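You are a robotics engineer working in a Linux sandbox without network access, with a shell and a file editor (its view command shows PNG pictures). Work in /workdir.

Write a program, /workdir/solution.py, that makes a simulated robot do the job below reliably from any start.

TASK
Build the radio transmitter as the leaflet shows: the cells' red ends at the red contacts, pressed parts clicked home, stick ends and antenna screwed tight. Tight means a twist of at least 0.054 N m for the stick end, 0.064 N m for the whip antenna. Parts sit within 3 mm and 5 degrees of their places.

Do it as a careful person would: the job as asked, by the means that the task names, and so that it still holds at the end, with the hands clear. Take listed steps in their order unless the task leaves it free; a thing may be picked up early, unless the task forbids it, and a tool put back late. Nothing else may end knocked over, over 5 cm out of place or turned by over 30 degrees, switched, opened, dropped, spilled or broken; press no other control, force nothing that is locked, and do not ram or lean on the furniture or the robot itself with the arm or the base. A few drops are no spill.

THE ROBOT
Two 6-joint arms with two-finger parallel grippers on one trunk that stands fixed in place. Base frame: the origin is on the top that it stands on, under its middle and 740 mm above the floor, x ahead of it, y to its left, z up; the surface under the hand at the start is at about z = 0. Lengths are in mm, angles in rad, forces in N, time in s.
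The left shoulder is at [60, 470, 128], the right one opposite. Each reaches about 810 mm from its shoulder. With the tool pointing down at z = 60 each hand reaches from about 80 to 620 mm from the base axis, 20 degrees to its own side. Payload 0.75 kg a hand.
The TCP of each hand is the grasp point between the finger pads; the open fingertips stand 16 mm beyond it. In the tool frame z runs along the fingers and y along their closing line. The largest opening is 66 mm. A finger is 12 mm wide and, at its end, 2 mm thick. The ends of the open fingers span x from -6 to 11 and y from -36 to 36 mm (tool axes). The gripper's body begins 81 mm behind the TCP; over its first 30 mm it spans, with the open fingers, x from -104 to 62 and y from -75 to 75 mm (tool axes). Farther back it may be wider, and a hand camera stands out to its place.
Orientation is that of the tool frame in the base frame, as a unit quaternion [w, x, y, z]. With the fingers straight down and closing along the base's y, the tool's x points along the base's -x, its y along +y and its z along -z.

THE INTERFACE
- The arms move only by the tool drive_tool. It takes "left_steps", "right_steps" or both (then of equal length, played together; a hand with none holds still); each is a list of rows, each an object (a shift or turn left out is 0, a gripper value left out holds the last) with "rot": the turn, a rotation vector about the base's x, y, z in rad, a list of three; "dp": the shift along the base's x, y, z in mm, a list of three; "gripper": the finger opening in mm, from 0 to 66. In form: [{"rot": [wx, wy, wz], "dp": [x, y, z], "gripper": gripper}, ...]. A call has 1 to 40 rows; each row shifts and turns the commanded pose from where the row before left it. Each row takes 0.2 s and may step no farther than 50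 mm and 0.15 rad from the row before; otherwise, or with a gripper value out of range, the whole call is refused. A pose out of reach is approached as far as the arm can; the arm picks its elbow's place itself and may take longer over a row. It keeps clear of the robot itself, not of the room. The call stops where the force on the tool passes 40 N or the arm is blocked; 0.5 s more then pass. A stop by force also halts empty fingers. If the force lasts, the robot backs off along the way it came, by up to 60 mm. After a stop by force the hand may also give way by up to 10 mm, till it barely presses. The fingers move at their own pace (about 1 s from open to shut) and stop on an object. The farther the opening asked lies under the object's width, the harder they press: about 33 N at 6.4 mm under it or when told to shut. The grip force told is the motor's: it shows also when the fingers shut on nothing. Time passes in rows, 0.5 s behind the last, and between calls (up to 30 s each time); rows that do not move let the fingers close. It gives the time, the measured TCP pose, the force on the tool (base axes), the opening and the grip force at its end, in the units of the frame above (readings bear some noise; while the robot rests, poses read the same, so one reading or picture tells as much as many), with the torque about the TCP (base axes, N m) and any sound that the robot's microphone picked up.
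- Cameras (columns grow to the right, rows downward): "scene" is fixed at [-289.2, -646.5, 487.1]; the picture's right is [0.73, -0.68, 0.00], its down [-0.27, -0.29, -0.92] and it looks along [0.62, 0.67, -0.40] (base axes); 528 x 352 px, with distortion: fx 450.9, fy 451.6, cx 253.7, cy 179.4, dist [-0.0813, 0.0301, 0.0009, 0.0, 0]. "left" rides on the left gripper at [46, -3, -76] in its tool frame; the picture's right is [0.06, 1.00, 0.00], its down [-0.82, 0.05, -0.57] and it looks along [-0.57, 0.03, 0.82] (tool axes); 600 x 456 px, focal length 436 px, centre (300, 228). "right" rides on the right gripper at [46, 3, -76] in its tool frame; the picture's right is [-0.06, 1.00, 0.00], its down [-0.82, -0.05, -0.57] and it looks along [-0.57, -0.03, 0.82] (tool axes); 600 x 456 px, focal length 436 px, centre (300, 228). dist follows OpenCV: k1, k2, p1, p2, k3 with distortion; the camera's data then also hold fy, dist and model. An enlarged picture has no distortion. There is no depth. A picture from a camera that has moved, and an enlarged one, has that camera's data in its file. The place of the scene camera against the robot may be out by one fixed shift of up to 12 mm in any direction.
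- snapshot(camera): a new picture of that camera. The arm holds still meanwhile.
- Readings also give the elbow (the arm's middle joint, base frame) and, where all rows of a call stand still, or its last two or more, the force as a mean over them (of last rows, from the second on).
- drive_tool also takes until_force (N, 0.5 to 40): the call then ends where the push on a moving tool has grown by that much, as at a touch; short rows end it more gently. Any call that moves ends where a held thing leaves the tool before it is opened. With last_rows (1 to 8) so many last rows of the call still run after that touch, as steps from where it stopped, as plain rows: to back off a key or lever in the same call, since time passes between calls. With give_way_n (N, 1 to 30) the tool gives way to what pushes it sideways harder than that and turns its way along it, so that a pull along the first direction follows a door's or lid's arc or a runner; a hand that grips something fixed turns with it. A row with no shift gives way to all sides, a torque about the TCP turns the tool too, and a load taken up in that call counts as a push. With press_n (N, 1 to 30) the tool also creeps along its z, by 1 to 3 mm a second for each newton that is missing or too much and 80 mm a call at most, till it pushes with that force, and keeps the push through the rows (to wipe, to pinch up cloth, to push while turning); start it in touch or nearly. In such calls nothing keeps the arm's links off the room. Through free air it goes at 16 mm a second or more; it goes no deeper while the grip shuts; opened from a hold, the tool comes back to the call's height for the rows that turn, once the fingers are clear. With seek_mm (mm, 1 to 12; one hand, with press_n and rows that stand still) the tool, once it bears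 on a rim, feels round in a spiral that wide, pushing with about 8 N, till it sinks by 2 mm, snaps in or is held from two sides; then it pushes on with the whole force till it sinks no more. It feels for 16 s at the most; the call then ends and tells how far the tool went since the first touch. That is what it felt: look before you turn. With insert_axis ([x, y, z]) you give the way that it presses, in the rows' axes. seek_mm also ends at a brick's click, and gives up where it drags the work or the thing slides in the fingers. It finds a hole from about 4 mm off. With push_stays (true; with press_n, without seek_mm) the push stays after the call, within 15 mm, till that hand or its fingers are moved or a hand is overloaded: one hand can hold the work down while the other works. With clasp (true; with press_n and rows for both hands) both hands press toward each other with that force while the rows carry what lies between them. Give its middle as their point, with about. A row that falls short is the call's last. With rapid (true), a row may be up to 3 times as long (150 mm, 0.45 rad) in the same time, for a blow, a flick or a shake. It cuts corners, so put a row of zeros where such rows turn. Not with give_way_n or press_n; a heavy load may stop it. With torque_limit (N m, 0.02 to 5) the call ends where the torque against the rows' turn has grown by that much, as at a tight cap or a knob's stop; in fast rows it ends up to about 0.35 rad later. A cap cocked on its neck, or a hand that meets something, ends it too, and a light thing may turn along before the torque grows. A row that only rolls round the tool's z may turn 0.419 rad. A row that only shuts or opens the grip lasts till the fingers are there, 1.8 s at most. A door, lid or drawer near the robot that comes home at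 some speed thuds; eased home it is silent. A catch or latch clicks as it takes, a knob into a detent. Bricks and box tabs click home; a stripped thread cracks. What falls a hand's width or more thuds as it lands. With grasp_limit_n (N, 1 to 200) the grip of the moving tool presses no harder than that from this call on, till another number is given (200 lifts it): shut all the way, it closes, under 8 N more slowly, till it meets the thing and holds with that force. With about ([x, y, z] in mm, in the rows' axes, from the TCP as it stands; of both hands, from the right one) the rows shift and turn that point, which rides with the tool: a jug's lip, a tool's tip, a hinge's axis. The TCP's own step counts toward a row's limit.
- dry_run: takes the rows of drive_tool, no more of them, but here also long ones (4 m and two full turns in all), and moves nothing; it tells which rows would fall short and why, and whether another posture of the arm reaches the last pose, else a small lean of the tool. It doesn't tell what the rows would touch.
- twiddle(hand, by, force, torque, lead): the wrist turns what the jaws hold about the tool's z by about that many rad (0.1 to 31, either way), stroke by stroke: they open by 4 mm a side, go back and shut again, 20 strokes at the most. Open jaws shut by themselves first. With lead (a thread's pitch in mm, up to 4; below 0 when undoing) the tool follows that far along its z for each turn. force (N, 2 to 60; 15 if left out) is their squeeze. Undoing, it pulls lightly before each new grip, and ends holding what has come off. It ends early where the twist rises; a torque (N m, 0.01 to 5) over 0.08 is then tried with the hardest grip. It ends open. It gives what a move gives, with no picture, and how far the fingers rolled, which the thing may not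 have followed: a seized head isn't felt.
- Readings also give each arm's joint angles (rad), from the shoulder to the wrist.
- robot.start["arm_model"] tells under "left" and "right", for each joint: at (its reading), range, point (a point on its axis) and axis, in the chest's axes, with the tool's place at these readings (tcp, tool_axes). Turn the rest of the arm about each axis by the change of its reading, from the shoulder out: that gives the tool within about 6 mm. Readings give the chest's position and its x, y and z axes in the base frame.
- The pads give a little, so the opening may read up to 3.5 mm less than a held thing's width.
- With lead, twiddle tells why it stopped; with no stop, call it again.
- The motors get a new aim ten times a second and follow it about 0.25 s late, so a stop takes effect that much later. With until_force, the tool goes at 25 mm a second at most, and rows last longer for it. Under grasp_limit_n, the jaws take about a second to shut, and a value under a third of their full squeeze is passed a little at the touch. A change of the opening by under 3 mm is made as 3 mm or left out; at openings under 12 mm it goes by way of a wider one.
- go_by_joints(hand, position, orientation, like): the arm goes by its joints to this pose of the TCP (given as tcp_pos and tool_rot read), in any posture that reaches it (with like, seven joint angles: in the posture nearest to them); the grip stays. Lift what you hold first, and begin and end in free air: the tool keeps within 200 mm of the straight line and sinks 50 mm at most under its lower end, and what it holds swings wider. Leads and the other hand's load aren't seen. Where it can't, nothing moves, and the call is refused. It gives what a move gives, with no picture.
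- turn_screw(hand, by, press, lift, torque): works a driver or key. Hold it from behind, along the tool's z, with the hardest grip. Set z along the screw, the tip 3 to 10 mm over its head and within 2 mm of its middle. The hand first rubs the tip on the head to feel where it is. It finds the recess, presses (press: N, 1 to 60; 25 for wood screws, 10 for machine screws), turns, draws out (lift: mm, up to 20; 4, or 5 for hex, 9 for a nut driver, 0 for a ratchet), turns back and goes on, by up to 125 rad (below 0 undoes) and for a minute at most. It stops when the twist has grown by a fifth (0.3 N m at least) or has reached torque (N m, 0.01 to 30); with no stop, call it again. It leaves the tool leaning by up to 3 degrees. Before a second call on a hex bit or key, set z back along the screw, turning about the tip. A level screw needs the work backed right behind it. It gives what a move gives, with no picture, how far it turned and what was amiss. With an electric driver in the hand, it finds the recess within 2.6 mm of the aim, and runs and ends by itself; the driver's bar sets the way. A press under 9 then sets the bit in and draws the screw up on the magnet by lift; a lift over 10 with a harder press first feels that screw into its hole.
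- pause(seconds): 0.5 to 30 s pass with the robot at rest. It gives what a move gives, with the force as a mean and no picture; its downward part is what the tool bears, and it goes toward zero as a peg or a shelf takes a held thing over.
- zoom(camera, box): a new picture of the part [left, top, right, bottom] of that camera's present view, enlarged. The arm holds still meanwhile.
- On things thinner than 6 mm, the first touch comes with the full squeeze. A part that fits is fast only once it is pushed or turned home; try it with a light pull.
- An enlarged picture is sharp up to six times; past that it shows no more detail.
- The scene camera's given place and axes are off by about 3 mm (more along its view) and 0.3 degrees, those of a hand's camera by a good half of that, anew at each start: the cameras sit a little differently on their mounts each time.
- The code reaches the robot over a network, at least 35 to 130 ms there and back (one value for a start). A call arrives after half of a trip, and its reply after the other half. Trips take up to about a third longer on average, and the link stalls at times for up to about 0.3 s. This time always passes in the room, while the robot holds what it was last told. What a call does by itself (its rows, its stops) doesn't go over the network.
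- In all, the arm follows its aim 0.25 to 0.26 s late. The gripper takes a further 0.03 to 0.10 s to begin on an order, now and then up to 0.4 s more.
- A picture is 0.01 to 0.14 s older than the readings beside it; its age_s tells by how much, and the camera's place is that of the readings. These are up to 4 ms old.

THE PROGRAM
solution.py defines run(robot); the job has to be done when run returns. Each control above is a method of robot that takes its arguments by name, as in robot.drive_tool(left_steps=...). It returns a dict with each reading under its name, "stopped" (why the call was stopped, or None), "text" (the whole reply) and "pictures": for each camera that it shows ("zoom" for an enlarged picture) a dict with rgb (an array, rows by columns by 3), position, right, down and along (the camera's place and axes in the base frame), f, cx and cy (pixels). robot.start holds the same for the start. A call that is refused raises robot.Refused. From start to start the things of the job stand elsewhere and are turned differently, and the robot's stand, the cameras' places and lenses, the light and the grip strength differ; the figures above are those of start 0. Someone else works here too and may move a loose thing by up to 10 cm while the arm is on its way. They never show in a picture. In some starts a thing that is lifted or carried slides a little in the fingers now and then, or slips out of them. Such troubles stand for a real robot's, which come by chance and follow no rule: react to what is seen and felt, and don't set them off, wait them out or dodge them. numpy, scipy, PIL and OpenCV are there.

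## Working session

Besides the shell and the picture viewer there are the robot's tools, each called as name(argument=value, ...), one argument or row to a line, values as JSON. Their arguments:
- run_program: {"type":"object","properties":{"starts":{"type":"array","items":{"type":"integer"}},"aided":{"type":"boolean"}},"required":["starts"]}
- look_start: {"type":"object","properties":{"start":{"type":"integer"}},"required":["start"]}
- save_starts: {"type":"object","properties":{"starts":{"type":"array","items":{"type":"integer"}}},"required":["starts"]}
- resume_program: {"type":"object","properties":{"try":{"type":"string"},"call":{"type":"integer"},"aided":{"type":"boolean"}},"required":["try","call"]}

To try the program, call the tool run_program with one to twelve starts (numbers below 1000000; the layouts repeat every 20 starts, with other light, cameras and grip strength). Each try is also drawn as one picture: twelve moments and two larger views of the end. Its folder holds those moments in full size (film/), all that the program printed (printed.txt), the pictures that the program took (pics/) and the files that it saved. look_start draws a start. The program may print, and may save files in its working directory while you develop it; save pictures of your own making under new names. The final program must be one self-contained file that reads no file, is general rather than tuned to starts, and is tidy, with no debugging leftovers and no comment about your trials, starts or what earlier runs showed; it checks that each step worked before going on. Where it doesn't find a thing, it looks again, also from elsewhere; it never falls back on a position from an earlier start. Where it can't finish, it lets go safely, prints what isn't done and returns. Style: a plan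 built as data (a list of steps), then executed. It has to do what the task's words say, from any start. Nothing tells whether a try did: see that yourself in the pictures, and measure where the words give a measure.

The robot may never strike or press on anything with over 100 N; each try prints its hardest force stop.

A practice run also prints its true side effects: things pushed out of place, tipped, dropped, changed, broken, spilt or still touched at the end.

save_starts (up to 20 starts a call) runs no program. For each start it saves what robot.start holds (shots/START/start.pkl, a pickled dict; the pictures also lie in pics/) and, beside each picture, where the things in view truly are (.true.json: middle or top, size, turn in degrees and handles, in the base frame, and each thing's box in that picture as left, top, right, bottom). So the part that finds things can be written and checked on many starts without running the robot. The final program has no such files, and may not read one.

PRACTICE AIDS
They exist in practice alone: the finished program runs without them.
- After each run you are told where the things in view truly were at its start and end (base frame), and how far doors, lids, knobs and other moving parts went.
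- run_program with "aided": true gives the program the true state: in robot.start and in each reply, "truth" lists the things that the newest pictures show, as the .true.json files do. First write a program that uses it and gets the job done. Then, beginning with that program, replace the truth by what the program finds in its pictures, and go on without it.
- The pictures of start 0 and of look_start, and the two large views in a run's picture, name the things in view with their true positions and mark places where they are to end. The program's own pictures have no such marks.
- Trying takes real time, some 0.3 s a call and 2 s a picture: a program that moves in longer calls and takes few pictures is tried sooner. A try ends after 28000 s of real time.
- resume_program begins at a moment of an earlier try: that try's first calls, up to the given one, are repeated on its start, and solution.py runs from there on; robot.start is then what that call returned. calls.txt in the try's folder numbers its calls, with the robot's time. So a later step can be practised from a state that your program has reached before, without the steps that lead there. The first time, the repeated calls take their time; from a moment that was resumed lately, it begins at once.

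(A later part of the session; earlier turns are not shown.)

```bash
cd /workdir; cat dev/work.py | head -260
```

```text
from bench import *

# ---------------------------------------------------------------- handling parts


def room(tool, width, points):
    """How far each finger can open beyond a width before it meets one of the points."""
    x, y, z = apply(inv(tool), points).T
    back = 16 - z
    if np.any((back > 88) & (x > -112) & (x < 70) & (np.abs(y) < 83)):
        return np.full(2, -10.0)
    near = (back > -1.5) & (np.abs(x - 3) < 7 + 0.25 * back)
    gap = np.abs(y) - width / 2 - 1.9 - 0.28 * np.maximum(back, 0)
    return np.array([gap[near & (side * y > width / 2 - 1)].min(initial=16.0) for side in (1, -1)])


def within(points, centre, radius):
    return points[np.linalg.norm(points[:, :2] - centre[:2], axis=1) < radius]


class Worker(Bench):
    def __init__(self, robot):
        super().__init__(robot)
        self.mounted, self.tall = {}, {}  # the seats that each kind has taken; points on the tall parts that wait
        self.forget()

    def forget(self):
        """Clears what has been learnt the hard way about the part at work."""
        self.vain = np.zeros((0, 3))  # where it was looked for in vain
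        self.bumps = []  # where the fingers met something beside it
        self.missed = []  # how the hand stood when it missed its seat

    def survey(self, arm):
        super().survey(arm)
        for kind in (RED, BLUE, ANTENNA):
            if kind.side == arm.side and kind not in self.mounted:
                for _, at in kind.spots(arm.views, 1):
                    self.tall[kind] = apply(raised(at, 3), kind.points[::4])

    def obstacles(self, but=None):
        """Points on the case and on the tall parts that wait in the tray."""
        return np.vstack([apply(self.case, self.points[self.points[:, 2] > 25][::3])]
                         + [points for kind, points in self.tall.items() if not but or kind.name != but.name])

    def clutter(self, view, part):
        """Points on whatever the picture shows close round a part, taken to be as high as a tray's rim.

        The part's own shadow is left out: it lies near it, gets lighter outward and doesn't run on in a straight line.
        """
        eye, grid = view.eye[:3, 3], ground_grid(part.place[:3, 3], part.kind.radius + 22, 0.7, 15.0)
        creases, clear = view.colours(grid, view.picture.creases())
        own = np.zeros(grid.shape[:2], np.uint8)
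        for solid in part.solids:
            rays = apply(part.place, solid.points) - eye
            corners = (eye + rays * (15 - eye[2]) / rays[:, 2:] - grid[0, 0])[:, :2] / 0.7
            cv2.fillConvexPoly(own, cv2.convexHull(np.int32(corners.round())), 1)
        apart = 0.7 * cv2.distanceTransform(1 - own, cv2.DIST_L2, 5)
        light = np.log(view.colours(grid)[0].mean(-1) + 12)
        darkens = sum(a * b for a, b in zip(np.gradient(light), np.gradient(apart))) < -0.02
        marked = clear & (creases > 0.5) & (apart > 2.2)
        sure = np.uint8(marked & (darkens | (apart > 8.5)))
        lines = cv2.HoughLinesP(np.uint8(marked), 1, math.pi / 180, 30, minLineLength=45, maxLineGap=12)
        for x0, y0, x1, y1 in [] if lines is None else lines.reshape(-1, 4):
            if max(apart[y0, x0], apart[y1, x1]) > 13:
                cv2.line(sure, (x0, y0), (x1, y1), 1)
        points = grid[marked & (0.7 * cv2.distanceTransform(1 - sure, cv2.DIST_L2, 5) < 3)]
        if LOG: im = np.uint8(view.colours(grid)[0]); im[marked] //= 2; im[marked & (0.7 * cv2.distanceTransform(1 - sure, cv2.DIST_L2, 5) < 3)] = 255, 0, 255; cv2.imwrite("c%03d.png" % len(VIEWS), im[::-1, :, ::-1])  # dev
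        return np.vstack([points + Z, points - 4 * Z])

    def inspect(self, arm, kinds, guess, level=0.0, at_case=False):
        """Takes a close look from above at a place where a part may be, lying in one of these ways on that level."""
        centre = apply(guess, kinds[0].corners.mean(0))
        goal = arm.gaze(centre, 175 + kinds[0].radius * 0.6, leans=(0.6, 0.45, 0.75, 0.9), spare=(0, 50, 100))
        if goal is None:
            return None
        arm.travel(goal, opening=66)
        view = View(arm, kinds[0].box(guess, 18))
        if not at_case:
            view.blinds.append((CASE_BOX, inv(view.eye) @ self.case))
        starts = [(kind, at) for kind in kinds for _, at in kind.spots([view], 2, level)] + [(kinds[0], guess)]
        fits = []
        for handicap, tilt, heights in (0, 0.5, (0,)), (0.06, 5, (0,)), (0.12, 15, (0, 9, -9, 18)[:4 if at_case else 2]):
            if fits and tilt > 5 and max(f[0] for f in fits) > 0.7:
                break
            for (kind, at), height in product(starts, heights):
                found = kind.fit(view, raised(at, height), 3 + tilt / 5, spread((6, 6, 3 + tilt / 3), (tilt, tilt, 10)))
                if found.place[2, 3] > level - 9:
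                    fits.append(((found.share - handicap) * min(found.count / 40, 1), kind, found))
        note("inspect", kinds[0].name, kinds[0].axle, guess[:3, 3], np.array([f[0] for f in fits])[:12], *[x for s, k, f in [max(fits, key=lambda f: f[0])] for x in (s, f.count, f.place[:3, 3], rotvec(f.place[:3, :3]) * 57.3)] if fits else [])  # dev
        fits and save_overlay(view, max(fits, key=lambda f: f[0])[1].solids, max(fits, key=lambda f: f[0])[2], "inspect")  # dev
        bests = [max((f for f in fits if f[1] is kind), key=lambda f: f[0], default=(0, kind, None)) for kind in kinds]
        for score, kind, found in sorted(bests, key=lambda f: (f[1] is STICK, -f[0])):
            if score < 0.3 or not view.painted(kind.solids, found.place):
                continue
            part = Part(kind, found.place, found.hold)
            if kind in UPTURNED and holed(view, raised(found.place, kind.height), BORES[kind.name]):
                part = Part(UPTURNED[kind], found.place, found.hold)
            elif score < kind.proof - 0.1 * at_case:
                continue
            beside = apply(self.case, self.points) if at_case else self.clutter(view, part)
            part.around = np.vstack([beside, within(self.obstacles(kind), centre, 220), *self.bumps])
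            if kind is not STICK or self.side_look(arm, part):
                return part
        return None

    def refit(self, view, part):
        """Fits a part, which has been seen from above, in a view from the side. On the case it may stand aslant."""
        found = part.kind.fit(view, part.place, 2.5, loosen(part.hold, 0.7, 0.3))
        if found.share < 0.5 and self.on_case(part.place[:3, 3]):
            top = part.kind.height * Z
            for tilt in X, Y, -X, -Y:
                other = part.kind.fit(view, part.place @ pose(top, rot(0.2 * tilt)) @ pose(-top), 3, spread((1.5, 1.5, 3), 10))
                found = max(found, other, key=lambda f: f.share)
        return found

    def side_look(self, arm, part):
        """Whether what looks like an upright stick end from above is one from the side, too."""
        goal = arm.gaze(apply(part.place, 10 * Z), 215, leans=(0, 0.15), spare=(0, 40))
        if goal is None or len(within(self.lookalikes(STICK), part.place[:3, 3], 10)):
            return False
        arm.travel(goal)
        view = View(arm, part.kind.box(part.place, 10))
        found = self.refit(view, part)
        part.place, part.hold = found.place, found.hold
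        note("side", found.share, fluted(view, found.place), found.place[:3, 3], rotvec(found.place[:3, :3]) * 57.3)  # dev
        save_overlay(view, part.solids, found, "side")  # dev
        return found.share > 0.35 and found.share + fluted(view, found.place) > 0.85

    def candidates(self, views, kinds, level, taken, count):
        """Where the views show a part that lies in one of these ways: (its way, its place), the likeliest first.

        Places count for less where it has been looked for in vain, and where the leaflet's drawings are.
        """
        found = []
        for kind in kinds:
            free = []
            for score, at in kind.spots(views, 30, level):
                doubts = len(within(self.vain, at[:3, 3], 12)) + (at[0, 3] > 440 and abs(at[1, 3]) < 330)
                if not len(within(taken, at[:3, 3], 8)):
                    free.append((score * 0.65 ** doubts / kind.likeness, kind, at))
            free.sort(key=lambda c: -c[0])
            found += [c for c in free[:count] if c[0] > 0.7 * free[0][0]]
        note("candidates", level, [(round(s, 2), k.axle, at[:2, 3].round()) for s, k, at in found])  # dev
        return [(kind, at) for _, kind, at in sorted(found, key=lambda c: -c[0])]

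    def lookalikes(self, kind):
        """Places on the case where what looks like such a part is to be left alone: its mounted twin, the button."""
        places = [seat[:3, 3] for seat in self.mounted.get(kind, [])] + [BUTTON] * (PLATE in self.mounted)
        return apply(self.case, np.reshape(places, (-1, 3)))

    def places_to_look(self, arm, kinds):
        """Places where a part may be: (its way of lying, its place, the level under it, whether that is at the case).

        It looks about anew when they run out.
        """
        for attempt in range(3):
            if attempt or kinds[0].name in arm.lost and self.on_case(arm.lost[kinds[0].name], 50):
                level, view = 33.0 if PLATE in self.mounted else 12.0, self.find_case(arm)[0]
                for kind, at in self.candidates([view], kinds, level, self.lookalikes(kinds[0]), 3):
                    if self.on_case(at[:3, 3], 25):
                        yield kind, at, level * self.on_case(at[:3, 3]), True
            if attempt or arm.stale:
                self.survey(arm)
            for kind, at in self.candidates(arm.views, kinds, 0.0, arm.gone, 2 + attempt):
                yield kind, at, 0.0, False

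    def locate(self, arm, kinds):
        """Finds a part that lies in one of these ways."""
        for kind, at, level, at_case in self.places_to_look(arm, kinds):
            part = self.inspect(arm, [kind] + [other for other in kinds if other is not kind], at, level, at_case)
            if part and not len(within(self.lookalikes(kinds[0]), part.place[:3, 3], 10)):
                return part
            self.vain = np.vstack([self.vain, at[:3, 3]])
        raise Trouble("the %s is not to be seen" % kinds[0].name)

    def grasps(self, arm, part):
        """The ways to take a part where it lies: (score, grasp, width), the best first."""
        options = []
        for grasp, width in part.kind.grasps():
            take = part.place @ grasp
            gap = min(room(take, width, part.around).min(), 70 - width)
            score = min(arm.comfort(take), arm.comfort(raised(take, 35))) + 0.02 * min(gap, 8) + 0.1 * min(gap - 3, 0) \
                - 0.2 * abs(grasp[2, 0]) - 0.004 * norm(apply(grasp, (3 - part.kind.beyond, 0, 16))[:2])
            options.append((score, grasp, width))
        return sorted(options, key=lambda o: -o[0])

    def fitting(self, arm, kind, seat, grasp, width):
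        """How well a grasp serves at the seat, and the turn of the seat with which it serves best."""
        points, options = within(self.points, seat[:3, 3], 130), []
        probes = [(15, y, 40) for y in (-70, -50, -30, 30, 50, 70)]
        for turn in kind.turns():
            at = seat @ turn @ grasp
            put, gap = self.case @ at, room(at, width, points).min()
            in_sight = (np.abs(apply(at, probes)[:, :2]) < (92, 70)).all(1).mean()
            misses = sum(at[:3, 0] @ way > 0.8 for way in self.missed)
            options.append((min(arm.comfort(put), arm.comfort(raised(put, kind.entry + 30))) - 0.32 + 0.12 * in_sight
                            + 0.1 * (kind is PLATE and at[1, 0] > 0) + 0.015 * min(gap, 5) - (gap < 2) - 0.1 * misses,
                            seat @ turn))
        return max(options, key=lambda o: o[0])

    def choose(self, arm, part, seat):
        """The best grasp for taking a part straight to its seat: (score, grasp, width, the seat's turn that suits)."""
        options = []
        for ease, grasp, width in self.grasps(arm, part)[:120 // len(part.kind.turns()) + 30]:
            score, turned_seat = self.fitting(arm, part.kind, seat, grasp, width)
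            options.append((ease + score, grasp, width, turned_seat))
        best = max(options, key=lambda o: o[0])  # dev
        note("choose", best[0], best[2], best[1][:3, 3], best[1][:3, 0], best[3][:3, 0], "pick alone", self.grasps(arm, part)[0][0])  # dev
        return max(options, key=lambda o: o[0])

    def pick(self, arm, part, grasp, width):
        kind = part.kind
        gaps = np.clip(room(part.place @ grasp, width, part.around) / 2 + 0.4, 1.2, min(7, (66 - width) / 2))
        opening, aside = width + gaps.sum(), pose(Y * (gaps[0] - gaps[1]) / 2)
        arm.travel(raised(part.place @ grasp @ aside, 32), opening=max(opening, min(66, width + 14)))
        view = View(arm, kind.box(part.place, 6))
        found = self.refit(view, part)
        note("hover", gaps, found.share, found.count, offset(part.place, found.place) * DEG, found.place[:3, 3], rotvec(found.place[:3, :3]) * 57.3)  # dev
        save_overlay(view, part.solids, found, "hover")  # dev
        if found.share < 0.4:
            raise Trouble("the %s has moved" % kind.name)
        part.place = found.place
        heights = (22, 13, 7, 3, 0) if gaps.min() < 4 else (15, 5, 0)
        down = arm.descend(part.place @ grasp @ aside, heights, opening if arm.width > opening + 1.5 else None)
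        tips = apply(arm.tool, [(3, side * (opening / 2 + 1), 16) for side in (1, -1)])
        part.in_hand = inv(arm.tool) @ part.place
        part.in_hand[1, 3] -= apply(part.in_hand, grasp[:3, 3])[1]
        if down:
            arm.grip(0)
            note("gripped", arm.width, width, arm.force)  # dev
        if not down or not -4.5 < arm.width - width < 0.8:
            self.bumps.append(np.vstack([tips + height * Z for height in (0, 4)]))
            arm.let_go(opening, 30)
            if kind.axle and abs(gaps[0] - gaps[1]) > 1 and abs(grasp[1, 1]) > 0.9:
                self.roll_away(arm, part, arm.tool[:3, 1] * np.sign(gaps[0] - gaps[1]))
            raise Trouble("the fingers don't get hold of the %s" % kind.name)
        arm.held, part.width, part.pinched = part, width, apply(grasp, (3, 0, 16))
        arm.gone = np.vstack([arm.gone, apply(part.place, kind.points)])
        arm.lost.pop(kind.name, None)
        self.tall = {other: points for other, points in self.tall.items() if other.name != kind.name}
        arm.shift(22 * Z, pace=6)

    def roll_away(self, arm, part, way):
        """Rolls a lying part some millimetres that way under the shut fingertips, off what it lies against."""
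        top = apply(part.place, 2 * part.kind.axle * Z)
        goal = max((pinch(top, grip_turn(heading(way) + turn)) for turn in ALONG), key=arm.comfort)
        arm.travel(raised(goal, 25), opening=0)
        arm.descend(goal, (15, 8, 3))
        arm.shift(-9 * Z, pace=1.5, until_force=3)
        arm.shift(13 * way, pace=3)
        arm.shift(30 * Z)
        self.bumps = []

    def set_down(self, arm, place, floor=None):
        """Carries the held part to a bare place, lowers it till it touches and lets go."""
        part = arm.held
        goal = place @ inv(part.in_hand)
        arm.travel(raised(goal, 22), floor)
        arm.descend(goal, (14, 9))
        arm.shift(-14 * Z, pace=1.5, until_force=4)
```

```bash
cd /workdir; cat dev/work.py | tail -n +261
```

```text
        note("set down", offset(goal, arm.tool) * DEG, arm.force, arm.reply["stopped"])  # dev
        part.place = arm.tool @ part.in_hand
        arm.let_go(part.width + 12)

    def bare_spot(self, arm, part, grasp, width, rest, suits=lambda place: 0.0):
        """A place on the bare table near a part, where it can lie as `rest`, in the direction that suits best."""
        kind, space = part.kind, self.open_space()
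        from_case = np.linalg.norm(np.maximum(np.abs(apply(inv(self.case), TABLE)[..., :2]) - (94, 66), 0), axis=-1)
        distance = np.linalg.norm(TABLE[..., :2] - part.place[:2, 3], axis=-1)
        reach = np.linalg.norm(TABLE[..., :2] - SHOULDER[arm.side][:2], axis=-1)
        worth = np.minimum(np.minimum(space, from_case - 20), kind.radius + 28) - 0.04 * distance - 0.06 * np.abs(reach - 330)
        worth[(TABLE[..., 0] < 130) | (TABLE[..., 0] > 400)] = -np.inf
        points, best = self.obstacles(kind), (-np.inf,)
        for k in np.argsort(-worth[::6, ::6], axis=None)[:16]:
            for yaw in ROUND:
                place = flat(*TABLE[::6, ::6].reshape(-1, 3)[k, :2], 0, yaw) @ rest
                score = 0.01 * worth[::6, ::6].flat[k] + min(arm.comfort(place @ grasp), arm.comfort(raised(place @ grasp, 40))) \
                    + suits(place) - (room(place @ grasp, width, points).min() < 8)
                best = max(best, (score, place), key=lambda b: b[0])
        note("spot", best[0], best[1][:3, 3])  # dev
        return best[1]

    def put_aside(self, arm):
        """Sets what the hand holds down: a small part on the bare table, a big one where it came from."""
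        part = arm.held
        place = part.place
        if part.kind.radius < 60:
            place = self.bare_spot(arm, part, inv(part.in_hand), part.width, part.kind.rest)
        self.set_down(arm, place)

    def restage(self, arm, part, grasp, width, place, kinds):
        """Moves a part to a place from where it can be taken better, and finds it there again."""
        self.pick(arm, part, grasp, width)
        self.set_down(arm, place)
        middle = part.place[:3, 3] + part.place[:3, 2] * part.kind.axle
        part = self.inspect(arm, kinds, flat(*middle[:2], 0, heading(part.place[:3, 0])))
        if part is None:
            raise Trouble("the %s is not where it was put" % kinds[0].name)
        return part

    def measure(self, arm):
        """Sees how the held part sits between the fingers."""
        part, arm.held = arm.held, None
        guess = arm.tool @ part.in_hand
        view = View(arm, part.kind.box(guess, 4))
        arm.held = part

        def fit(guess, doubt, hold):
            return view.fit(part.solids, guess, doubt, in_axes(hold, arm.tool), 5)

        found = max((fit(guess, doubt, spread((2, 1, 1.2), (2, 3, 2))) for doubt in (1, 2.5)), key=lambda f: f.share)
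        wanted = found.share + 0.12
        for drop, turn in product((0, 4, 9, 14), (0, -0.15, 0.15, -0.35, 0.35)):
            if found.share > 0.62 or drop > part.kind.height - 5:
                break
            slid = arm.tool @ pose((3, 0, 14 + drop), rot(Y * turn)) @ pose((-3, 0, -14)) @ part.in_hand
            other = fit(fit(slid, 4, spread((3, 1, 3), (2, 6, 2))).place, 2, spread((3, 1, 3), (2, 6, 2)))
            if other.share > wanted:
                found, wanted = other, other.share
        note("in hand", found.share, found.count, offset(part.in_hand, inv(arm.tool) @ found.place) * DEG, (inv(arm.tool) @ found.place)[:3, 3], arm.width)  # dev
        save_overlay(view, part.solids, found, "hand")  # dev
        if found.share < 0.45:
            part.seat = None
            raise Trouble("the %s can't be made out between the fingers" % part.kind.name)
        part.in_hand = inv(arm.tool) @ found.place

    def sight(self, arm, blinds=()):
        """Puts the case's place right by a picture from where the hand is."""
        view, fits = View(arm), []
        for doubt in 2, 5, 10:
            fits.append(view.fit(self.solids, self.case, doubt, spread((doubt, doubt, 0.7), (0.25, 0.25, doubt / 3)), 5, blinds))
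            if fits[-1].share > 0.65:
                break
        found = max(fits, key=lambda f: f.share - 0.04 * min(norm(offset(self.case, f.place)[:2]), 4))
        note("sight", np.array([f.share for f in fits]), found.count, offset(self.case, found.place) * DEG)  # dev
        save_overlay(view, self.solids, found, "case")  # dev
        if found.share < (0.45 if found.count > 50 else 0.7) or found.count < 12:
            raise Trouble("the case is not where it was")
        self.case = found.place

    def aim(self, arm, seat):
        """The tool's pose that puts the held part on its seat."""
        part = arm.held
        place, now = self.case @ seat, arm.tool @ part.in_hand
        if not part.kind.period:
            place = pose(place[:3, 3], swing(now[:3, 2], place[:3, 2]) @ now[:3, :3])
        return place @ inv(part.in_hand)

    def present(self, arm, seat):
        """Carries the held part to its seat and lowers it till it just enters."""
        part, entry = arm.held, arm.held.kind.entry
        for attempt in range(3):
            arm.travel(raised(self.case @ seat @ inv(part.in_hand), entry + 28))
            self.measure(arm)
            self.sight(arm)
            goal = self.aim(arm, seat)
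            gap = room(raised(inv(self.case) @ goal, 2.5), part.width, within(self.points, seat[:3, 3], 130)).min()
            if goal[2, 2] > -0.88 or gap < -1 or apply(part.in_hand, part.pinched)[2] > 22:
                part.seat = None
                raise Trouble("the %s has slid too far in the fingers" % part.kind.name)
            if norm(offset(arm.tool, goal)[3:]) > 0.03:
                arm.move(raised(goal, entry + 31))
            arm.descend(goal, entry + np.array([20, 12, 6]))
            self.measure(arm)
            self.sight(arm)
            goal = self.aim(arm, seat)
            miss = offset(arm.tool, goal)
            note("   aim", miss * DEG)  # dev
            if norm(miss[:2]) < 4 and norm(miss[3:]) < 0.045:
                break

        def heights():
            for height in 3.5, 2.6, 1.8, 1.2, 0.7:
                yield entry + height
                if height < 3 and norm(offset(arm.tool, goal)[:2]) < 0.5:
                    break
            yield from (entry - 0.5, entry - 2.5)

        arm.descend(goal, heights())
        return goal

    def hole_end(self, arm, part):
        """Looks at a lying round part from both ends, for its height and to turn its frame's x toward the hole."""
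        kind, rays, votes = part.kind, [(apply(part.place, part.kind.axle * Z), Z)], []
        for turn, way in zip(kind.turns(), (1, -1)):
            place = part.place @ turn
            goal = arm.gaze(place[:3, 3], 225, heading(place[:3, 0]) + np.array([0, -0.3, 0.3]), (0, 0.1), (0, 40))
            if goal is not None:
                arm.travel(goal)
                view = View(arm, kind.box(place, 10))
                found = kind.fit(view, place, 2, part.hold)
                save_overlay(view, part.solids, found, "end")  # dev
                hole = holed(view, place @ pose((kind.foot, 0, kind.axle), rot(Y * math.pi / 2)), BORES[kind.name])
                if hole or found.share > 0.4:
                    votes.append(way * (2 if hole else -1))
                if found.share > 0.4:
                    middle = apply(found.place, kind.axle * Z)
                    rays.append((middle, unit(view.eye[:3, 3] - middle)))
        if len(rays) < 2:
            raise Trouble("the %s has moved" % kind.name)
        across = [np.eye(3) - np.outer(way, way) for _, way in rays]
        middle = np.linalg.solve(sum(across), sum(a @ point for a, (point, _) in zip(across, rays)))
        part.place[:3, 3] = *middle[:2], max(middle[2] - kind.axle, 0)
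        note("ends", votes, part.place[:3, 3], heading(part.place[:3, 0]) * 57.3)  # dev
        part.place = part.place @ kind.turns()[sum(votes) < 0]

    def lay_down(self, arm, part, upright):
        """Tips a round part that stands on its head over onto its side."""
        point, width, _ = part.kind.grips[0]
        grasp = pinch(point, grip_turn(0, -0.55))
        part.place = max((part.place @ turn for turn in part.kind.turns()),
                         key=lambda at: min(arm.comfort(raised(at @ grasp, height)) for height in (0, 35))
                         + 0.1 * min(room(at @ grasp, width, part.around).min(), 4))
        place = self.bare_spot(arm, part, grasp, width, pose(Z * width / 2 * math.sin(1.15), rot(-Y * 1.15)))
        return self.restage(arm, part, grasp, width, place, [LYING[upright], upright])

    def stand_up(self, arm, part, upright):
        """Sets a lying round part on its open end, or first where the hand has the room for that."""
        kind, width = part.kind, part.kind.grips[0][1]
        if len(kind.turns()) > 1:
            self.hole_end(arm, part)
        grasp, points = pinch((0, 0, kind.axle - 1.8 - 1.5 * (upright is ANTENNA)), grip_turn(0, 0.58)), self.obstacles(upright)
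        gap = room(part.place @ grasp, width, part.around).min()
        ease = min(arm.comfort(raised(part.place @ grasp, height)) for height in (0, 35))
        note("lean grasp", gap, ease)  # dev
        if gap < 4 or ease < 0.03:
            _, plain, plain_width = self.grasps(arm, part)[0]
            place = self.bare_spot(arm, part, plain, plain_width, np.eye(4),
                                   lambda at: arm.comfort(at @ grasp) - (room(at @ grasp, width, points).min() < 8))
            return self.restage(arm, part, plain, plain_width, place, [kind, upright])
        tip = math.pi / 2 if upright is ANTENNA else 1.4
        rest = pose(Z * (kind.foot * math.sin(tip) + kind.axle * math.cos(tip)), rot(Y * tip)) @ pose(-kind.axle * Z)
        place = self.bare_spot(arm, part, grasp, width, rest, lambda at: arm.comfort(pose(at[:3, 3] + 30 * Z, grip_turn(math.pi))))
        return self.restage(arm, part, grasp, width, place, [upright, kind])

    def hemmed_in(self, part):
        """Whether a part lies so close beside the case that the fingers have no room."""
        gap = max(room(part.place @ grasp, width, part.around).min() for grasp, width in part.kind.grasps())
        return gap < 2.5 and self.on_case(apply(part.place, part.corners), 20).any() and not self.on_case(part.place[:3, 3])

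    def ease(self, places, seats):
        """For each seat and each place of the case (x, y, yaw), how far inside its arm's reach the seat lies, in mm."""
        x, y, yaw = np.transpose(places)
        margins = []
        for arm, seat in seats:
            at = x + 1j * y + complex(*seat[:2, 3]) * np.exp(1j * yaw) - complex(*SHOULDER[arm.side][:2])
            swing_left = (LIMITS[1, 0] - np.abs(np.angle(at) - arm.bias[0])) * np.abs(at)
            margins.append(np.minimum(np.minimum(564 - np.abs(at), swing_left), 350 - at.real))
        return np.array(margins)

    def reach(self, places, seats):
        """What places are worth: the worst seat counts most, but little beyond a fair margin; the first goes before the rest."""
        ease = self.ease(places, seats)
        worst = ease.min(0)
        return np.minimum(worst, 12 + 0.25 * np.minimum(worst, 30)) + 3 * np.minimum(ease[0] - 10, 0) \
            + 0.4 * np.minimum(ease, 60).mean(0)

    def best_place(self, seats, keep_off=None):
        """The place (x, y, yaw) for the case that has the seats within reach and room round it, most of all at keep_off."""
        for arm in self.arms:
            if arm.stale and not arm.held:
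                self.survey(arm)
        places = np.array(list(product(range(180, 335, 5), range(-110, 110, 5), np.radians(range(0, 360, 10)))))
        open_space, space = self.open_space(), 30.0
        if keep_off is not None:
            open_space = np.minimum(open_space, np.linalg.norm(TABLE[..., :2] - keep_off[:2], axis=-1) - 36)
        origin, turn = places[:, 0] + 1j * places[:, 1] - complex(*TABLE[0, 0, :2]), np.exp(1j * places[:, 2])
        for x, y in product(np.linspace(-94, 94, 25), np.linspace(-66, 66, 19)):
            under = np.round((origin + complex(x, y) * turn) / 3)
            space = np.minimum(space, open_space[under.imag.astype(int), np.maximum(under.real.astype(int), 0)])
        best = (self.reach(places, seats) + 0.5 * space - 200 * (space < 4)).argmax()
        note("case goal", places[best] * (1, 1, 57.3), self.ease(places[best], seats).min(), space[best])  # dev
        return places[best]

    def move_case(self, place):
        """Lifts the case to a place (x, y, yaw), and has the free hands study it there."""
        goal = flat(*place[:2], self.case[2, 3], place[2])
        kind = Kind("case", self.solids, None, 2 * math.pi, BOSS_GRIPS if PLATE in self.mounted else WALL_GRIPS, 0)
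        options = [(min(arm.comfort(raised(at @ grasp, h)) for at in (self.case, goal) for h in (0, 40)) - 0.2 * abs(grasp[2, 0])
                    - 0.002 * abs(grasp[0, 3]) - 0.2 * bool(arm.held), arm, grasp, width)
                   for arm in self.arms for grasp, width in kind.grasps()]
        score, arm, grasp, width = max(options, key=lambda o: o[0])
        note("case grasp", score, arm.side, grasp[:3, 3], grasp[:3, 0])  # dev
        if self.use(arm).held:
            self.put_aside(arm)
        part = Part(kind, self.case, spread(1.5, 0.5))
        self.pick(arm, part, grasp, width)
        self.set_down(arm, goal, 32)
        self.case = part.place
        self.study_case(arm, [(1.1, 0.1), (-1.1, 0.1)])
        if not self.other(arm).held:
            before = self.case
            self.study_case(self.other(arm), [(1.1, 0.1), (-1.1, 0.1)])
            self.align(self.other(arm), before)
```

```bash
cd /workdir; cat dev/arm.py dev/bench.py
```

```text
from kin import *
from fit import *
from shapes import *

# ---------------------------------------------------------------- moving and looking

SAG = np.array([0, -15, -8, 0, 0, 0]) * 1e-3  # a resting joint's command minus its angle
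PLAY = np.array([2, 9, 5, 2, 2.5, 2.5]) * 1e-3  # how far friction lets the command run ahead of that
STIFFNESS = np.array([70, 265, 235, 30, 50, 10]) * 1e3  # N mm a radian
HAND_CORNERS = np.array([(x, y, z) for x in (-104, 62) for y in (-75, 75) for z in (-81, -130)]
                        + [(x, y, 16) for x in (-3, 9) for y in (-36, 36)], float)
HAND_BALLS = np.array([(0, y, z, radius) for y in (-30, 30) for z, radius in ((-35, 13), (-87, 26), (-165, 64))])


class Trouble(Exception):
    """A step did not go as it should."""


def turn_of(quaternion):
    return Rotation.from_quat(np.roll(quaternion, -1)).as_matrix()


def camera_of(data):
    axes = np.array([data["right"], data["down"], data["along"]]).T
    return pose(data["position"], Rotation.from_matrix(axes).as_matrix())


def overreach(tool):
    """How far the hand stands out beyond the far edge of the work, where the leaflet leans."""
    x, y, z = apply(tool, np.vstack([HAND_CORNERS, (HAND_CORNERS + HAND_CORNERS[::-1]) / 2])).T
    return max(0.0, float(np.minimum(x - 0.45 * z - 395, 345 - np.abs(y)).max()))


class Arm:
    """One arm with its camera. Poses are true ones: the readings put right by the calibration."""

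    def __init__(self, robot, side):
        self.robot, self.side, self.sign = robot, side, 1 if side == "left" else -1
        self.bias, self.way = np.zeros(6), np.zeros(6)  # what the joints' readings lack, and the way each last moved
        self.glide = []  # the upward force that friction feigns while the tool sinks freely
        self.held, self.heard, self.sightings, self.floor = None, [], [], 85.0
        self.lost = {}  # where parts were last known to be before they got loose, by their names
        self.views, self.gone = [], None  # the last survey of its side of the table, and points on what has left since
        self.stale = True
        self.take(robot.start)
        self.read_mount = inv(forward(side, self.read)) @ camera_of(robot.start["pictures"][side])
        self.mount, self.lens = self.read_mount, Picture(robot.start["pictures"][side])

    def take(self, reply):
        side, sign = self.side, -self.sign
        q = np.array(reply[side + "_joint angles"])[[0, 1, 3, 4, 5, 6]] * (sign, 1, 1, sign, 1, sign)
        miss = np.r_[reply[side + "_tcp_pos"] - forward(side, q)[:3, 3], np.zeros(6)]
        self.read = q + np.linalg.lstsq(np.vstack([jacobian(side, q)[:3], 200 * np.eye(6)]), miss, rcond=None)[0]
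        self.width, self.force = reply[side + "_width"], np.array(reply[side + "_contact_force"])
        self.reply = reply
        self.heard += [line[7:] for line in reply["text"].splitlines() if line.startswith("heard: ")]
        [note("   SAID", side, l[:150]) for l in reply["text"].splitlines() if not l.startswith(("left_", "right_", "chest", "time", "stops so", "left joints", "right joints", "pict"))] if reply is not self.robot.start else 0  # dev
        return reply

    @property
    def tool(self):
        return forward(self.side, self.read + self.bias)

    @property
    def eye(self):
        return self.tool @ self.mount

    def margin(self, tool):
        """How far a pose is from the joints' limits, in rad, and from the arm's own foot, 200 mm counting as one."""
        q, balls = backward(self.side, tool) - self.bias, apply(tool, HAND_BALLS[:, :3])
        apart = np.hypot(np.linalg.norm(balls[:, :2] - SHOULDER[self.side][:2], axis=1), np.maximum(balls[:, 2] - 43, 0))
        return float(min((q - LIMITS[0]).min(), (LIMITS[1] - q).min(), ((apart - HAND_BALLS[:, 3]).min() - 136) / 200))

    def drive(self, rows, **options):
        reply = self.take(self.robot.drive_tool(**{self.side + "_steps": rows}, **options))
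        if self.held and self.width < self.held.width * 0.6 - 1:
            name, self.held = self.held.kind.name, None
            self.lost[name] = self.tool[:3, 3]
            raise Trouble("the %s slipped out of the fingers" % name)
        return reply

    def move(self, goal, pace=45.0, opening=None):
        """One straight move, with each joint's sag and friction allowed for."""
        want = backward(self.side, goal) - self.bias

        def along(start, end, shares):
            """Poses on the straight line, drawn toward the joints' own path as far as the reach asks for it."""
            a, b = forward(self.side, start)[:3, 3], forward(self.side, end)[:3, 3]
            for bow in (0, 0.5, 1):
                path = [forward(self.side, start + t * (end - start)) for t in shares]
                path = [pose(bow * p[:3, 3] + (1 - bow) * (a + t * (b - a)), p[:3, :3]) for t, p in zip(shares, path)]
                waists, _, elbows = np.array([backward(self.side, p)[:3] for p in path]).T
                if elbows.min() > min(start[2], end[2], LIMITS[0, 2] + 0.1) - 0.02 \
                        and np.abs(waists).max() < max(abs(start[0]), abs(end[0]), LIMITS[1, 0]) + 0.005:
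                    break
            return path

        arrival = want - backward(self.side, along(self.read, want, [0.8])[0])
        way = np.where(np.abs(want - self.read) > 6e-4, np.sign(arrival), self.way)
        start, end = self.read + SAG + PLAY * self.way, want + SAG + PLAY * way
        steps = np.array([offset(a, b) for a, b in pairwise(along(start, end, np.linspace(0, 1, 9)))])
        spin = 0.135 if self.held and self.held.kind.radius > 60 else 0.33
        count = int(max(8 * np.linalg.norm(steps[:, :3], axis=1).max() / pace, np.abs(end - start)[:5].max() / 0.17,
                        8 * np.linalg.norm(steps[:, 3:], axis=1).max() / spin)) + 1
        rows = [{"dp": list(step[:3]), "rot": list(step[3:])}
                for step in (offset(a, b) for a, b in pairwise(along(start, end, np.linspace(0, 1, count + 1))))]
        if opening is not None:
            rows[0]["gripper"] = float(opening)
        self.way, rapid = way, any(norm(row["rot"]) > 0.148 for row in rows)
        rows += [{}] * (1 + rapid)
        for first in range(0, len(rows), 40):
            reply = self.drive(rows[first:first + 40], rapid=rapid)
            if reply["stopped"]:
                break
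        return reply

    def shift(self, step, turn=(0, 0, 0), pace=20.0, opening=None, **options):
        """A plain shift of the command, for short ways; the fingers first go to the opening, if one is given."""
        before, height, count = self.read, self.tool[2, 3], int(max(norm(step) / pace, norm(turn) / 0.1)) + 1
        rows = [{"dp": list(np.divide(step, count)), "rot": list(np.divide(turn, count))}] * count
        self.drive(([] if opening is None else [{"gripper": float(min(opening, 66))}]) + rows, **options)
        self.way = np.where(np.abs(self.read - before) > 2e-3, np.sign(self.read - before), self.way)
        if height - self.tool[2, 3] > max(-0.85 * step[2], 4):
            self.glide = self.glide[-6:] + [self.force[2]]

    def load(self):
        """How hard the tool bears on something under it, after a way down."""
        return max(0.0, self.force[2] - np.median(self.glide or [5.0]))

    def lowest(self, tool):
        """How far the hand, with what it holds, reaches below the TCP."""
        points = [HAND_CORNERS] + ([apply(self.held.in_hand, self.held.corners)] if self.held else [])
        return float(-(np.vstack(points) @ tool[2, :3]).min())

    def travel(self, goal, floor=None, opening=None):
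        """Goes to the goal: up, across with the hand above the floor height, and down."""
        here, floor = self.tool, floor or self.floor
        if norm(offset(here, goal)[:2]) > 12 or norm(offset(here, goal)[3:]) > 0.15:
            ends = [pose(Z * max(0.0, floor + self.lowest(t) - t[2, 3])) @ t for t in (here, goal)]
            if ends[0][2, 3] > here[2, 3] + 5:
                self.move(ends[0], pace=25)
            if ends[1][2, 3] > goal[2, 3] + 5:
                self.move(ends[1], opening=opening)
        reply = self.move(goal, pace=30 if self.held else 45, opening=opening)
        note("travel short", self.side, reply["stopped"], offset(self.tool, goal)) if reply["stopped"] or "reach" in reply["text"] else None  # dev
        if reply["stopped"] or norm(offset(self.tool, goal)[:3]) > 25:
            raise Trouble("the %s hand was held up on its way" % self.side)

    def descend(self, goal, heights, opening=None):
        """Comes down onto the goal by way of these heights, put right at each. False if something is in the way."""
        for k, height in enumerate(heights):
            miss = offset(self.tool, raised(goal, height))
            miss[2] *= not 0 < miss[2] < 3
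            turning = k == 0 and miss[2] < -5 and norm(miss[3:]) > 0.008
            self.shift(miss[:3], miss[3:] * turning, opening=None if k else opening)
            note("   down", height, offset(pose(Z * height) @ goal, self.tool) * DEG, self.force, self.load())  # dev
            short = self.tool[2, 3] - goal[2, 3] - height
            if self.reply["stopped"] or (short > 1.8 and self.load() > 6.5):
                return False
        return short < 9

    def comfort(self, tool):
        """How well a pose suits the arm: joints off their limits, the hand away from the leaflet, a short way."""
        margin = self.margin(tool)
        roll = abs(backward(self.side, tool)[5] - self.read[5])
        return min(margin, 0.2) - (margin < 0) - 0.005 * overreach(tool) - 0.008 * roll

    def gaze(self, point, distance, azimuths=np.arange(12) * math.pi / 6, leans=(0.6, 0.45), spare=(0,)):
        """The most comfortable pose in which the camera looks at the point; lean 0.6 looks straight down.

        spare lists by how much the distance may grow where the arm has no room otherwise.
        """
        options = []
        for azimuth, lean, more in product(azimuths, leans, spare):
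            turn = grip_turn(azimuth, lean)
            tool = pose(point - turn @ (self.mount[:3, 2] * (distance + more) + self.mount[:3, 3]), turn)
            options.append((self.comfort(tool) - 0.001 * more - 0.2 * abs(lean - leans[0]) - (overreach(tool) > 5), tool))
        score, tool = max(options, key=lambda o: o[0])
        return tool if score > -0.5 else None

    def give(self):
        """How the soft joints let the tool shift and turn for each newton that pushes it up."""
        slope = jacobian(self.side, self.read)
        return slope @ (slope[2] / STIFFNESS)

    def press(self, level, entered, most):
        """Pushes straight down till something clicks or the load is `most`; lightly while the TCP is more than
        `entered` above its level at the end of the way.

        Under the load the tool would drift and lean, so the command is led against that. The push is taken off
        again. Gives how far above `level` the TCP was under the load.
        """
        give, up = self.give(), np.eye(6)[2]
        softness, drift = give[2], give / give[2] - up
        lag, led, blocked = softness * max(self.load() - 2, 0), 0.0, 0.0
        while not self.clicked() and self.force[2] < 36 and self.tool[2, 3] > level - 4 \
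                and lag < softness * (most if self.tool[2, 3] < level + entered else min(most, 8)):
            height, down = self.tool[2, 3], 1.5 + blocked
            step = -down * up - drift * (lag + blocked * down - led)
            led = lag + blocked * down
            if self.drive([{"dp": list(step[:3]), "rot": list(step[3:])}, {}])["stopped"]:
                return self.tool[2, 3] - level
            blocked = np.clip(1 - (height - self.tool[2, 3]) / down, 0, 1)
            lag = max(0.0, lag + down - (height - self.tool[2, 3]))
            note("   press", lag / softness, self.tool[2, 3] - level, self.tool[:2, 3], self.force, self.width)  # dev
        height, step = self.tool[2, 3], lag * up + led * drift
        self.shift(step[:3], step[3:], pace=5)
        return height - level

    def clicked(self):
        return any("snap" in sound or "click" in sound for sound in self.heard)

    def lean(self, force):
        """Bears down with so many newtons more. Gives the turn that the command now has against the tool."""
        step = -self.give() * force
        self.shift(step[:3], step[3:], pace=3)
        return rot(step[3:])

    def twist(self, angle, lead, limit):
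        """Turns the held part clockwise about its own axis; slowly, if a torque limit is given. True if that stops it."""
        axis = lead @ forward(self.side, self.read + SAG + PLAY * self.way)[:3, 2]
        about = forward(self.side, self.read)[:3, 0] * self.held.in_hand[0, 3]
        count, options = (int(angle / 0.14) + 1, {"torque_limit": limit}) if limit else (int(angle / 0.28) + 1, {"rapid": True})
        stopped = self.drive([{"rot": list(axis * angle / count)}] * count + [{}] * 2, about=list(about), **options)["stopped"]
        if stopped and "torque" not in stopped:
            raise Trouble("the %s hand was held up while turning" % self.side)
        return bool(stopped)

    def grip(self, opening, squeeze=200):
        self.drive([{"gripper": float(opening)}, {}], grasp_limit_n=squeeze)

    def let_go(self, opening, lift=35.0):
        self.held = None
        self.shift(lift * Z, pace=10, opening=opening)

    def picture(self, points=None):
        """A picture from the hand's camera, enlarged round the points if they are given."""
        if points is None:
            data = self.robot.snapshot(camera=self.side)["pictures"][self.side]
        else:
            size = self.lens.size
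            pixels = np.clip(self.lens.project(apply(inv(self.eye), points)), 0, size)
            half = size / 2 * np.clip((np.ptp(pixels, axis=0) / size).max(), 0.25, 1.0)
            middle = np.clip((pixels.min(0) + pixels.max(0)) / 2, half, size - half)
            box = [int(round(v)) for v in (*(middle - half), *(middle + half))]
            data = self.robot.zoom(camera=self.side, box=box)["pictures"]["zoom"]
        self.read = backward(self.side, camera_of(data) @ inv(self.read_mount))
        self.last = data  # dev
        return Picture(data)

    def blinds(self):
        """The fingers, and what they hold, in the camera's frame."""
        tool = inv(self.mount)
        out = [([finger], tool @ flat(0, sign * (self.width / 2 - 1.5), 1.5)) for finger, sign in zip(FINGERS, (1, -1))]
        return out + ([(self.held.solids, tool @ self.held.in_hand)] if self.held else [])

    def calibrate(self):
        """Finds the joints' bias and the camera's mount from the sightings of the case, which lies flat on the table.

        Sightings are kept in one list for each place where the case stood. Gives the last of those places.
        """
        waist = np.eye(6)[0] * self.bias[0]  # one arm alone can't tell its waist's bias
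        doubt = np.r_[np.radians([1, 1, 1.2, 3, 3, 3]), [1.5] * 3, [0.005] * 3, 1.0, [1e3, 1e3, 10] * len(self.sightings)]
        values, columns = np.zeros(len(doubt)), range(13, len(doubt), 3)
        for k, ((read, found), *_) in zip(columns, self.sightings):
            case = forward(self.side, read + self.bias) @ self.mount @ found.at
            values[k:k + 3] = *case[:2, 3], heading(case[:3, 0])
        for stage in range(6):
            weights, pull = np.diag(doubt ** -2.0), -values * doubt ** -2.0 * (np.arange(len(doubt)) < 13)
            for k, read, found in ((k, *sighting) for k, series in zip(columns, self.sightings) for sighting in series):
                tool, axes, points = chain(self.side, read + waist + values[:6])
                eye = tool @ nudge(self.read_mount, values[6:12])
                case, own = eye @ found.at, tool[:3, :3].T
                slope = np.zeros((6, len(doubt)))
                slope[:, :6] = np.c_[np.cross(axes, case[:3, 3] - points), axes].T
                slope[:3, 6:9] = own.T
                slope[:, 9:12] = np.c_[np.cross(own, case[:3, 3] - eye[:3, 3]), own].T
                slope[[2, 0, 1, 5], [12, k, k + 1, k + 2]] = -1
                miss = offset(case, flat(*values[k:k + 2], values[12], values[k + 2]))
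                trust = loosen(in_axes(found.weights, eye), 0.3, 0.12)
                trust /= 1 + max(0.0, miss @ trust @ miss / 20 - 1) * (stage > 2)
                weights += slope.T @ trust @ slope
                pull += slope.T @ trust @ miss
            values += np.linalg.solve(weights, pull)
        self.bias, self.mount = waist + values[:6], nudge(self.read_mount, values[6:12])
        return flat(*values[-3:-1], values[12], values[-1])
from parts import *

# ---------------------------------------------------------------- knowing the bench

CASE_BOX = [slab((-96, 96), (-68, 68), (0, 36), "blind"), slab((-85, 85), (10, 64), (36, 64), "blind")]
TABLE = ground_grid((300, 0), 540, 3.0, 8.0)[:, 100:-100]


class Bench:
    """The two arms and what is known of the case and of the table round it."""

    def __init__(self, robot):
        self.arms = self.left, self.right = Arm(robot, "left"), Arm(robot, "right")
        self.case, self.solids, self.points = None, CASE_FLOOR + CASE_SHELL, cloud(CASE_FLOOR + CASE_SHELL)
        self.busy, self.aligned = None, False

    def other(self, arm):
        return self.left if arm is self.right else self.right

    def use(self, arm):
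        """Clears the other arm out of the way, and lets this one see for itself where the case is, if it is free."""
        if self.busy is not arm:
            self.park(self.other(arm))
            self.busy = arm
            if arm.sightings and not arm.held:
                before = self.case
                self.find_case(arm)
                if not self.aligned:
                    self.align(arm, before)
        return arm

    def align(self, arm, before):
        """Sets the waists' bias so that this arm sees the case where the other saw it, unless it has been moved."""
        pair, weights = (self.other(arm), arm), np.array([0.5, 0.5, 150])
        slopes = np.array([[*np.cross(Z, self.case[:3, 3] - SHOULDER[a.side])[:2], 1] for a in pair]).T * (1, -1)
        miss = offset(before, self.case)[[0, 1, 5]]
        turns = np.linalg.lstsq(np.vstack([slopes * weights[:, None], 50 * np.eye(2)]), np.r_[miss * weights, 0, 0],
                                rcond=None)[0]
        note("align", arm.side, miss, turns * 57.3, norm((miss - slopes @ turns) * weights), arm.bias * 57.3)  # dev
        if norm((miss - slopes @ turns) * weights) < 4 and all(abs(a.bias[0] + t) < 0.085 for a, t in zip(pair, turns)):
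            self.aligned = True
            for each, turn in zip(pair, turns):
                each.bias[0] += turn
            self.case = pose(SHOULDER[arm.side], rot(Z * turns[1])) @ pose(-SHOULDER[arm.side]) @ self.case

    def on_case(self, points, border=0.0):
        return (np.abs(apply(inv(self.case), points)[..., :2]) < (90 + border, 68 + border)).all(-1)

    def park(self, arm):
        arm.travel(pose((260, 440 * arm.sign, 200), grip_turn(math.pi)), floor=125)

    def find_case(self, arm):
        """Looks down from high up, at one place after another, till it sees the case."""
        places = [(290, 20), (250, -40), (250, 90), (370, 60), (370, -50), (180, 20), (290, -170), (290, 200)]
        hold = spread((15, 15, 3), (1, 1, 5)) if arm.sightings else spread(15, 5)
        for x, y in ([self.case[:2, 3]] if self.case is not None else []) + places:
            for height in (300, 280, 230):
                goal = arm.gaze(np.array([x, y, 10.0]), height, leans=(0.6, 0.45, 0.3))
                if goal is None:
                    break
                arm.travel(goal, opening=66)
                view = View(arm)
                candidates = spots([view], self.solids, np.eye(4), 2 * math.pi, 2)
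                for score, at in candidates:
                    found = max((view.fit(self.solids, raised(at, dz), 8, hold, 10) for dz in ((-3,) if arm.sightings else (-3, -15, 9))),
                                key=lambda f: f.share)
                    note("case?", arm.side, score, found.share, found.count, found.place[:3, 3], heading(found.place[:3, 0]) * 57.3)  # dev
                    if found.share > 0.5 and found.count > 100:
                        if self.case is not None and norm(offset(self.case, found.place)[:2]) > 35:
                            self.left.stale = self.right.stale = True
                        self.case = flat(*found.place[:3, 3], heading(found.place[:3, 0]))
                        return view, found
                if not candidates or candidates[0][0] < 0.12:
                    break
                x, y = candidates[0][1][:2, 3]
        raise Trouble("the case is not to be seen")

    def study_case(self, arm, angles):
        """Calibrates the arm on the case, seen with the wrist at the given rolls and leans."""
        self.use(arm)
        lost = True
        for roll, lean in angles:
            if lost:
                view, found = self.find_case(arm)
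                arm.sightings.append([(view.read, found)])
                self.case = arm.calibrate()
            azimuth = heading(SHOULDER[arm.side] - self.case[:3, 3]) + roll
            goal = arm.gaze(self.case[:3, 3] + 10 * Z, 200, azimuth + np.linspace(-0.45, 0.45, 7), (lean,))
            lost = False
            if goal is not None:
                arm.travel(goal)
                view = View(arm)
                found = view.fit(self.solids, self.case, 5, spread(15, 5))
                note("study", arm.side, roll, lean, found.share, found.count, offset(self.case, found.place) * DEG)  # dev
                lost = found.share < 0.5 or found.count < 80
                if not lost:
                    arm.sightings[-1].append((view.read, found))
                    self.case = arm.calibrate()
        if lost:
            self.find_case(arm)

    def survey(self, arm):
        """Pictures of the arm's side of the table from above, the case left out."""
        self.use(arm)
        arm.views, arm.gone, arm.stale = [], np.zeros((0, 3)), False
        for x, y in (200, 90), (370, 90), (380, 230), (200, 230), (230, 370), (390, 370):
            goal = arm.gaze(np.array([x, arm.sign * y, 0.0]), 280, leans=(0.6, 0.45, 0.3))
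            if goal is None:
                continue
            arm.travel(goal, opening=66)
            view = View(arm)
            view.blinds.append((CASE_BOX, inv(view.eye) @ self.case))
            view.case = self.case
            arm.views.append(view)

    def open_space(self):
        """For each point of TABLE, how far it is from anything but the case."""
        seen, taken = np.zeros((2,) + TABLE.shape[:2], bool)
        for view in self.left.views + self.right.views:
            creases, clear = view.colours(TABLE, view.picture.creases())
            seen |= clear | (np.abs(apply(inv(view.case), TABLE)[..., :2]) < (125, 100)).all(-1)
            taken |= (cv2.erode(np.uint8(clear), np.ones((5, 5))) > 0) & (creases > 0.5)
        seen = cv2.morphologyEx(np.uint8(seen), cv2.MORPH_CLOSE, np.ones((15, 15))) > 0
        return 3 * cv2.distanceTransform(np.uint8(seen & ~taken), cv2.DIST_L2, 5)
```

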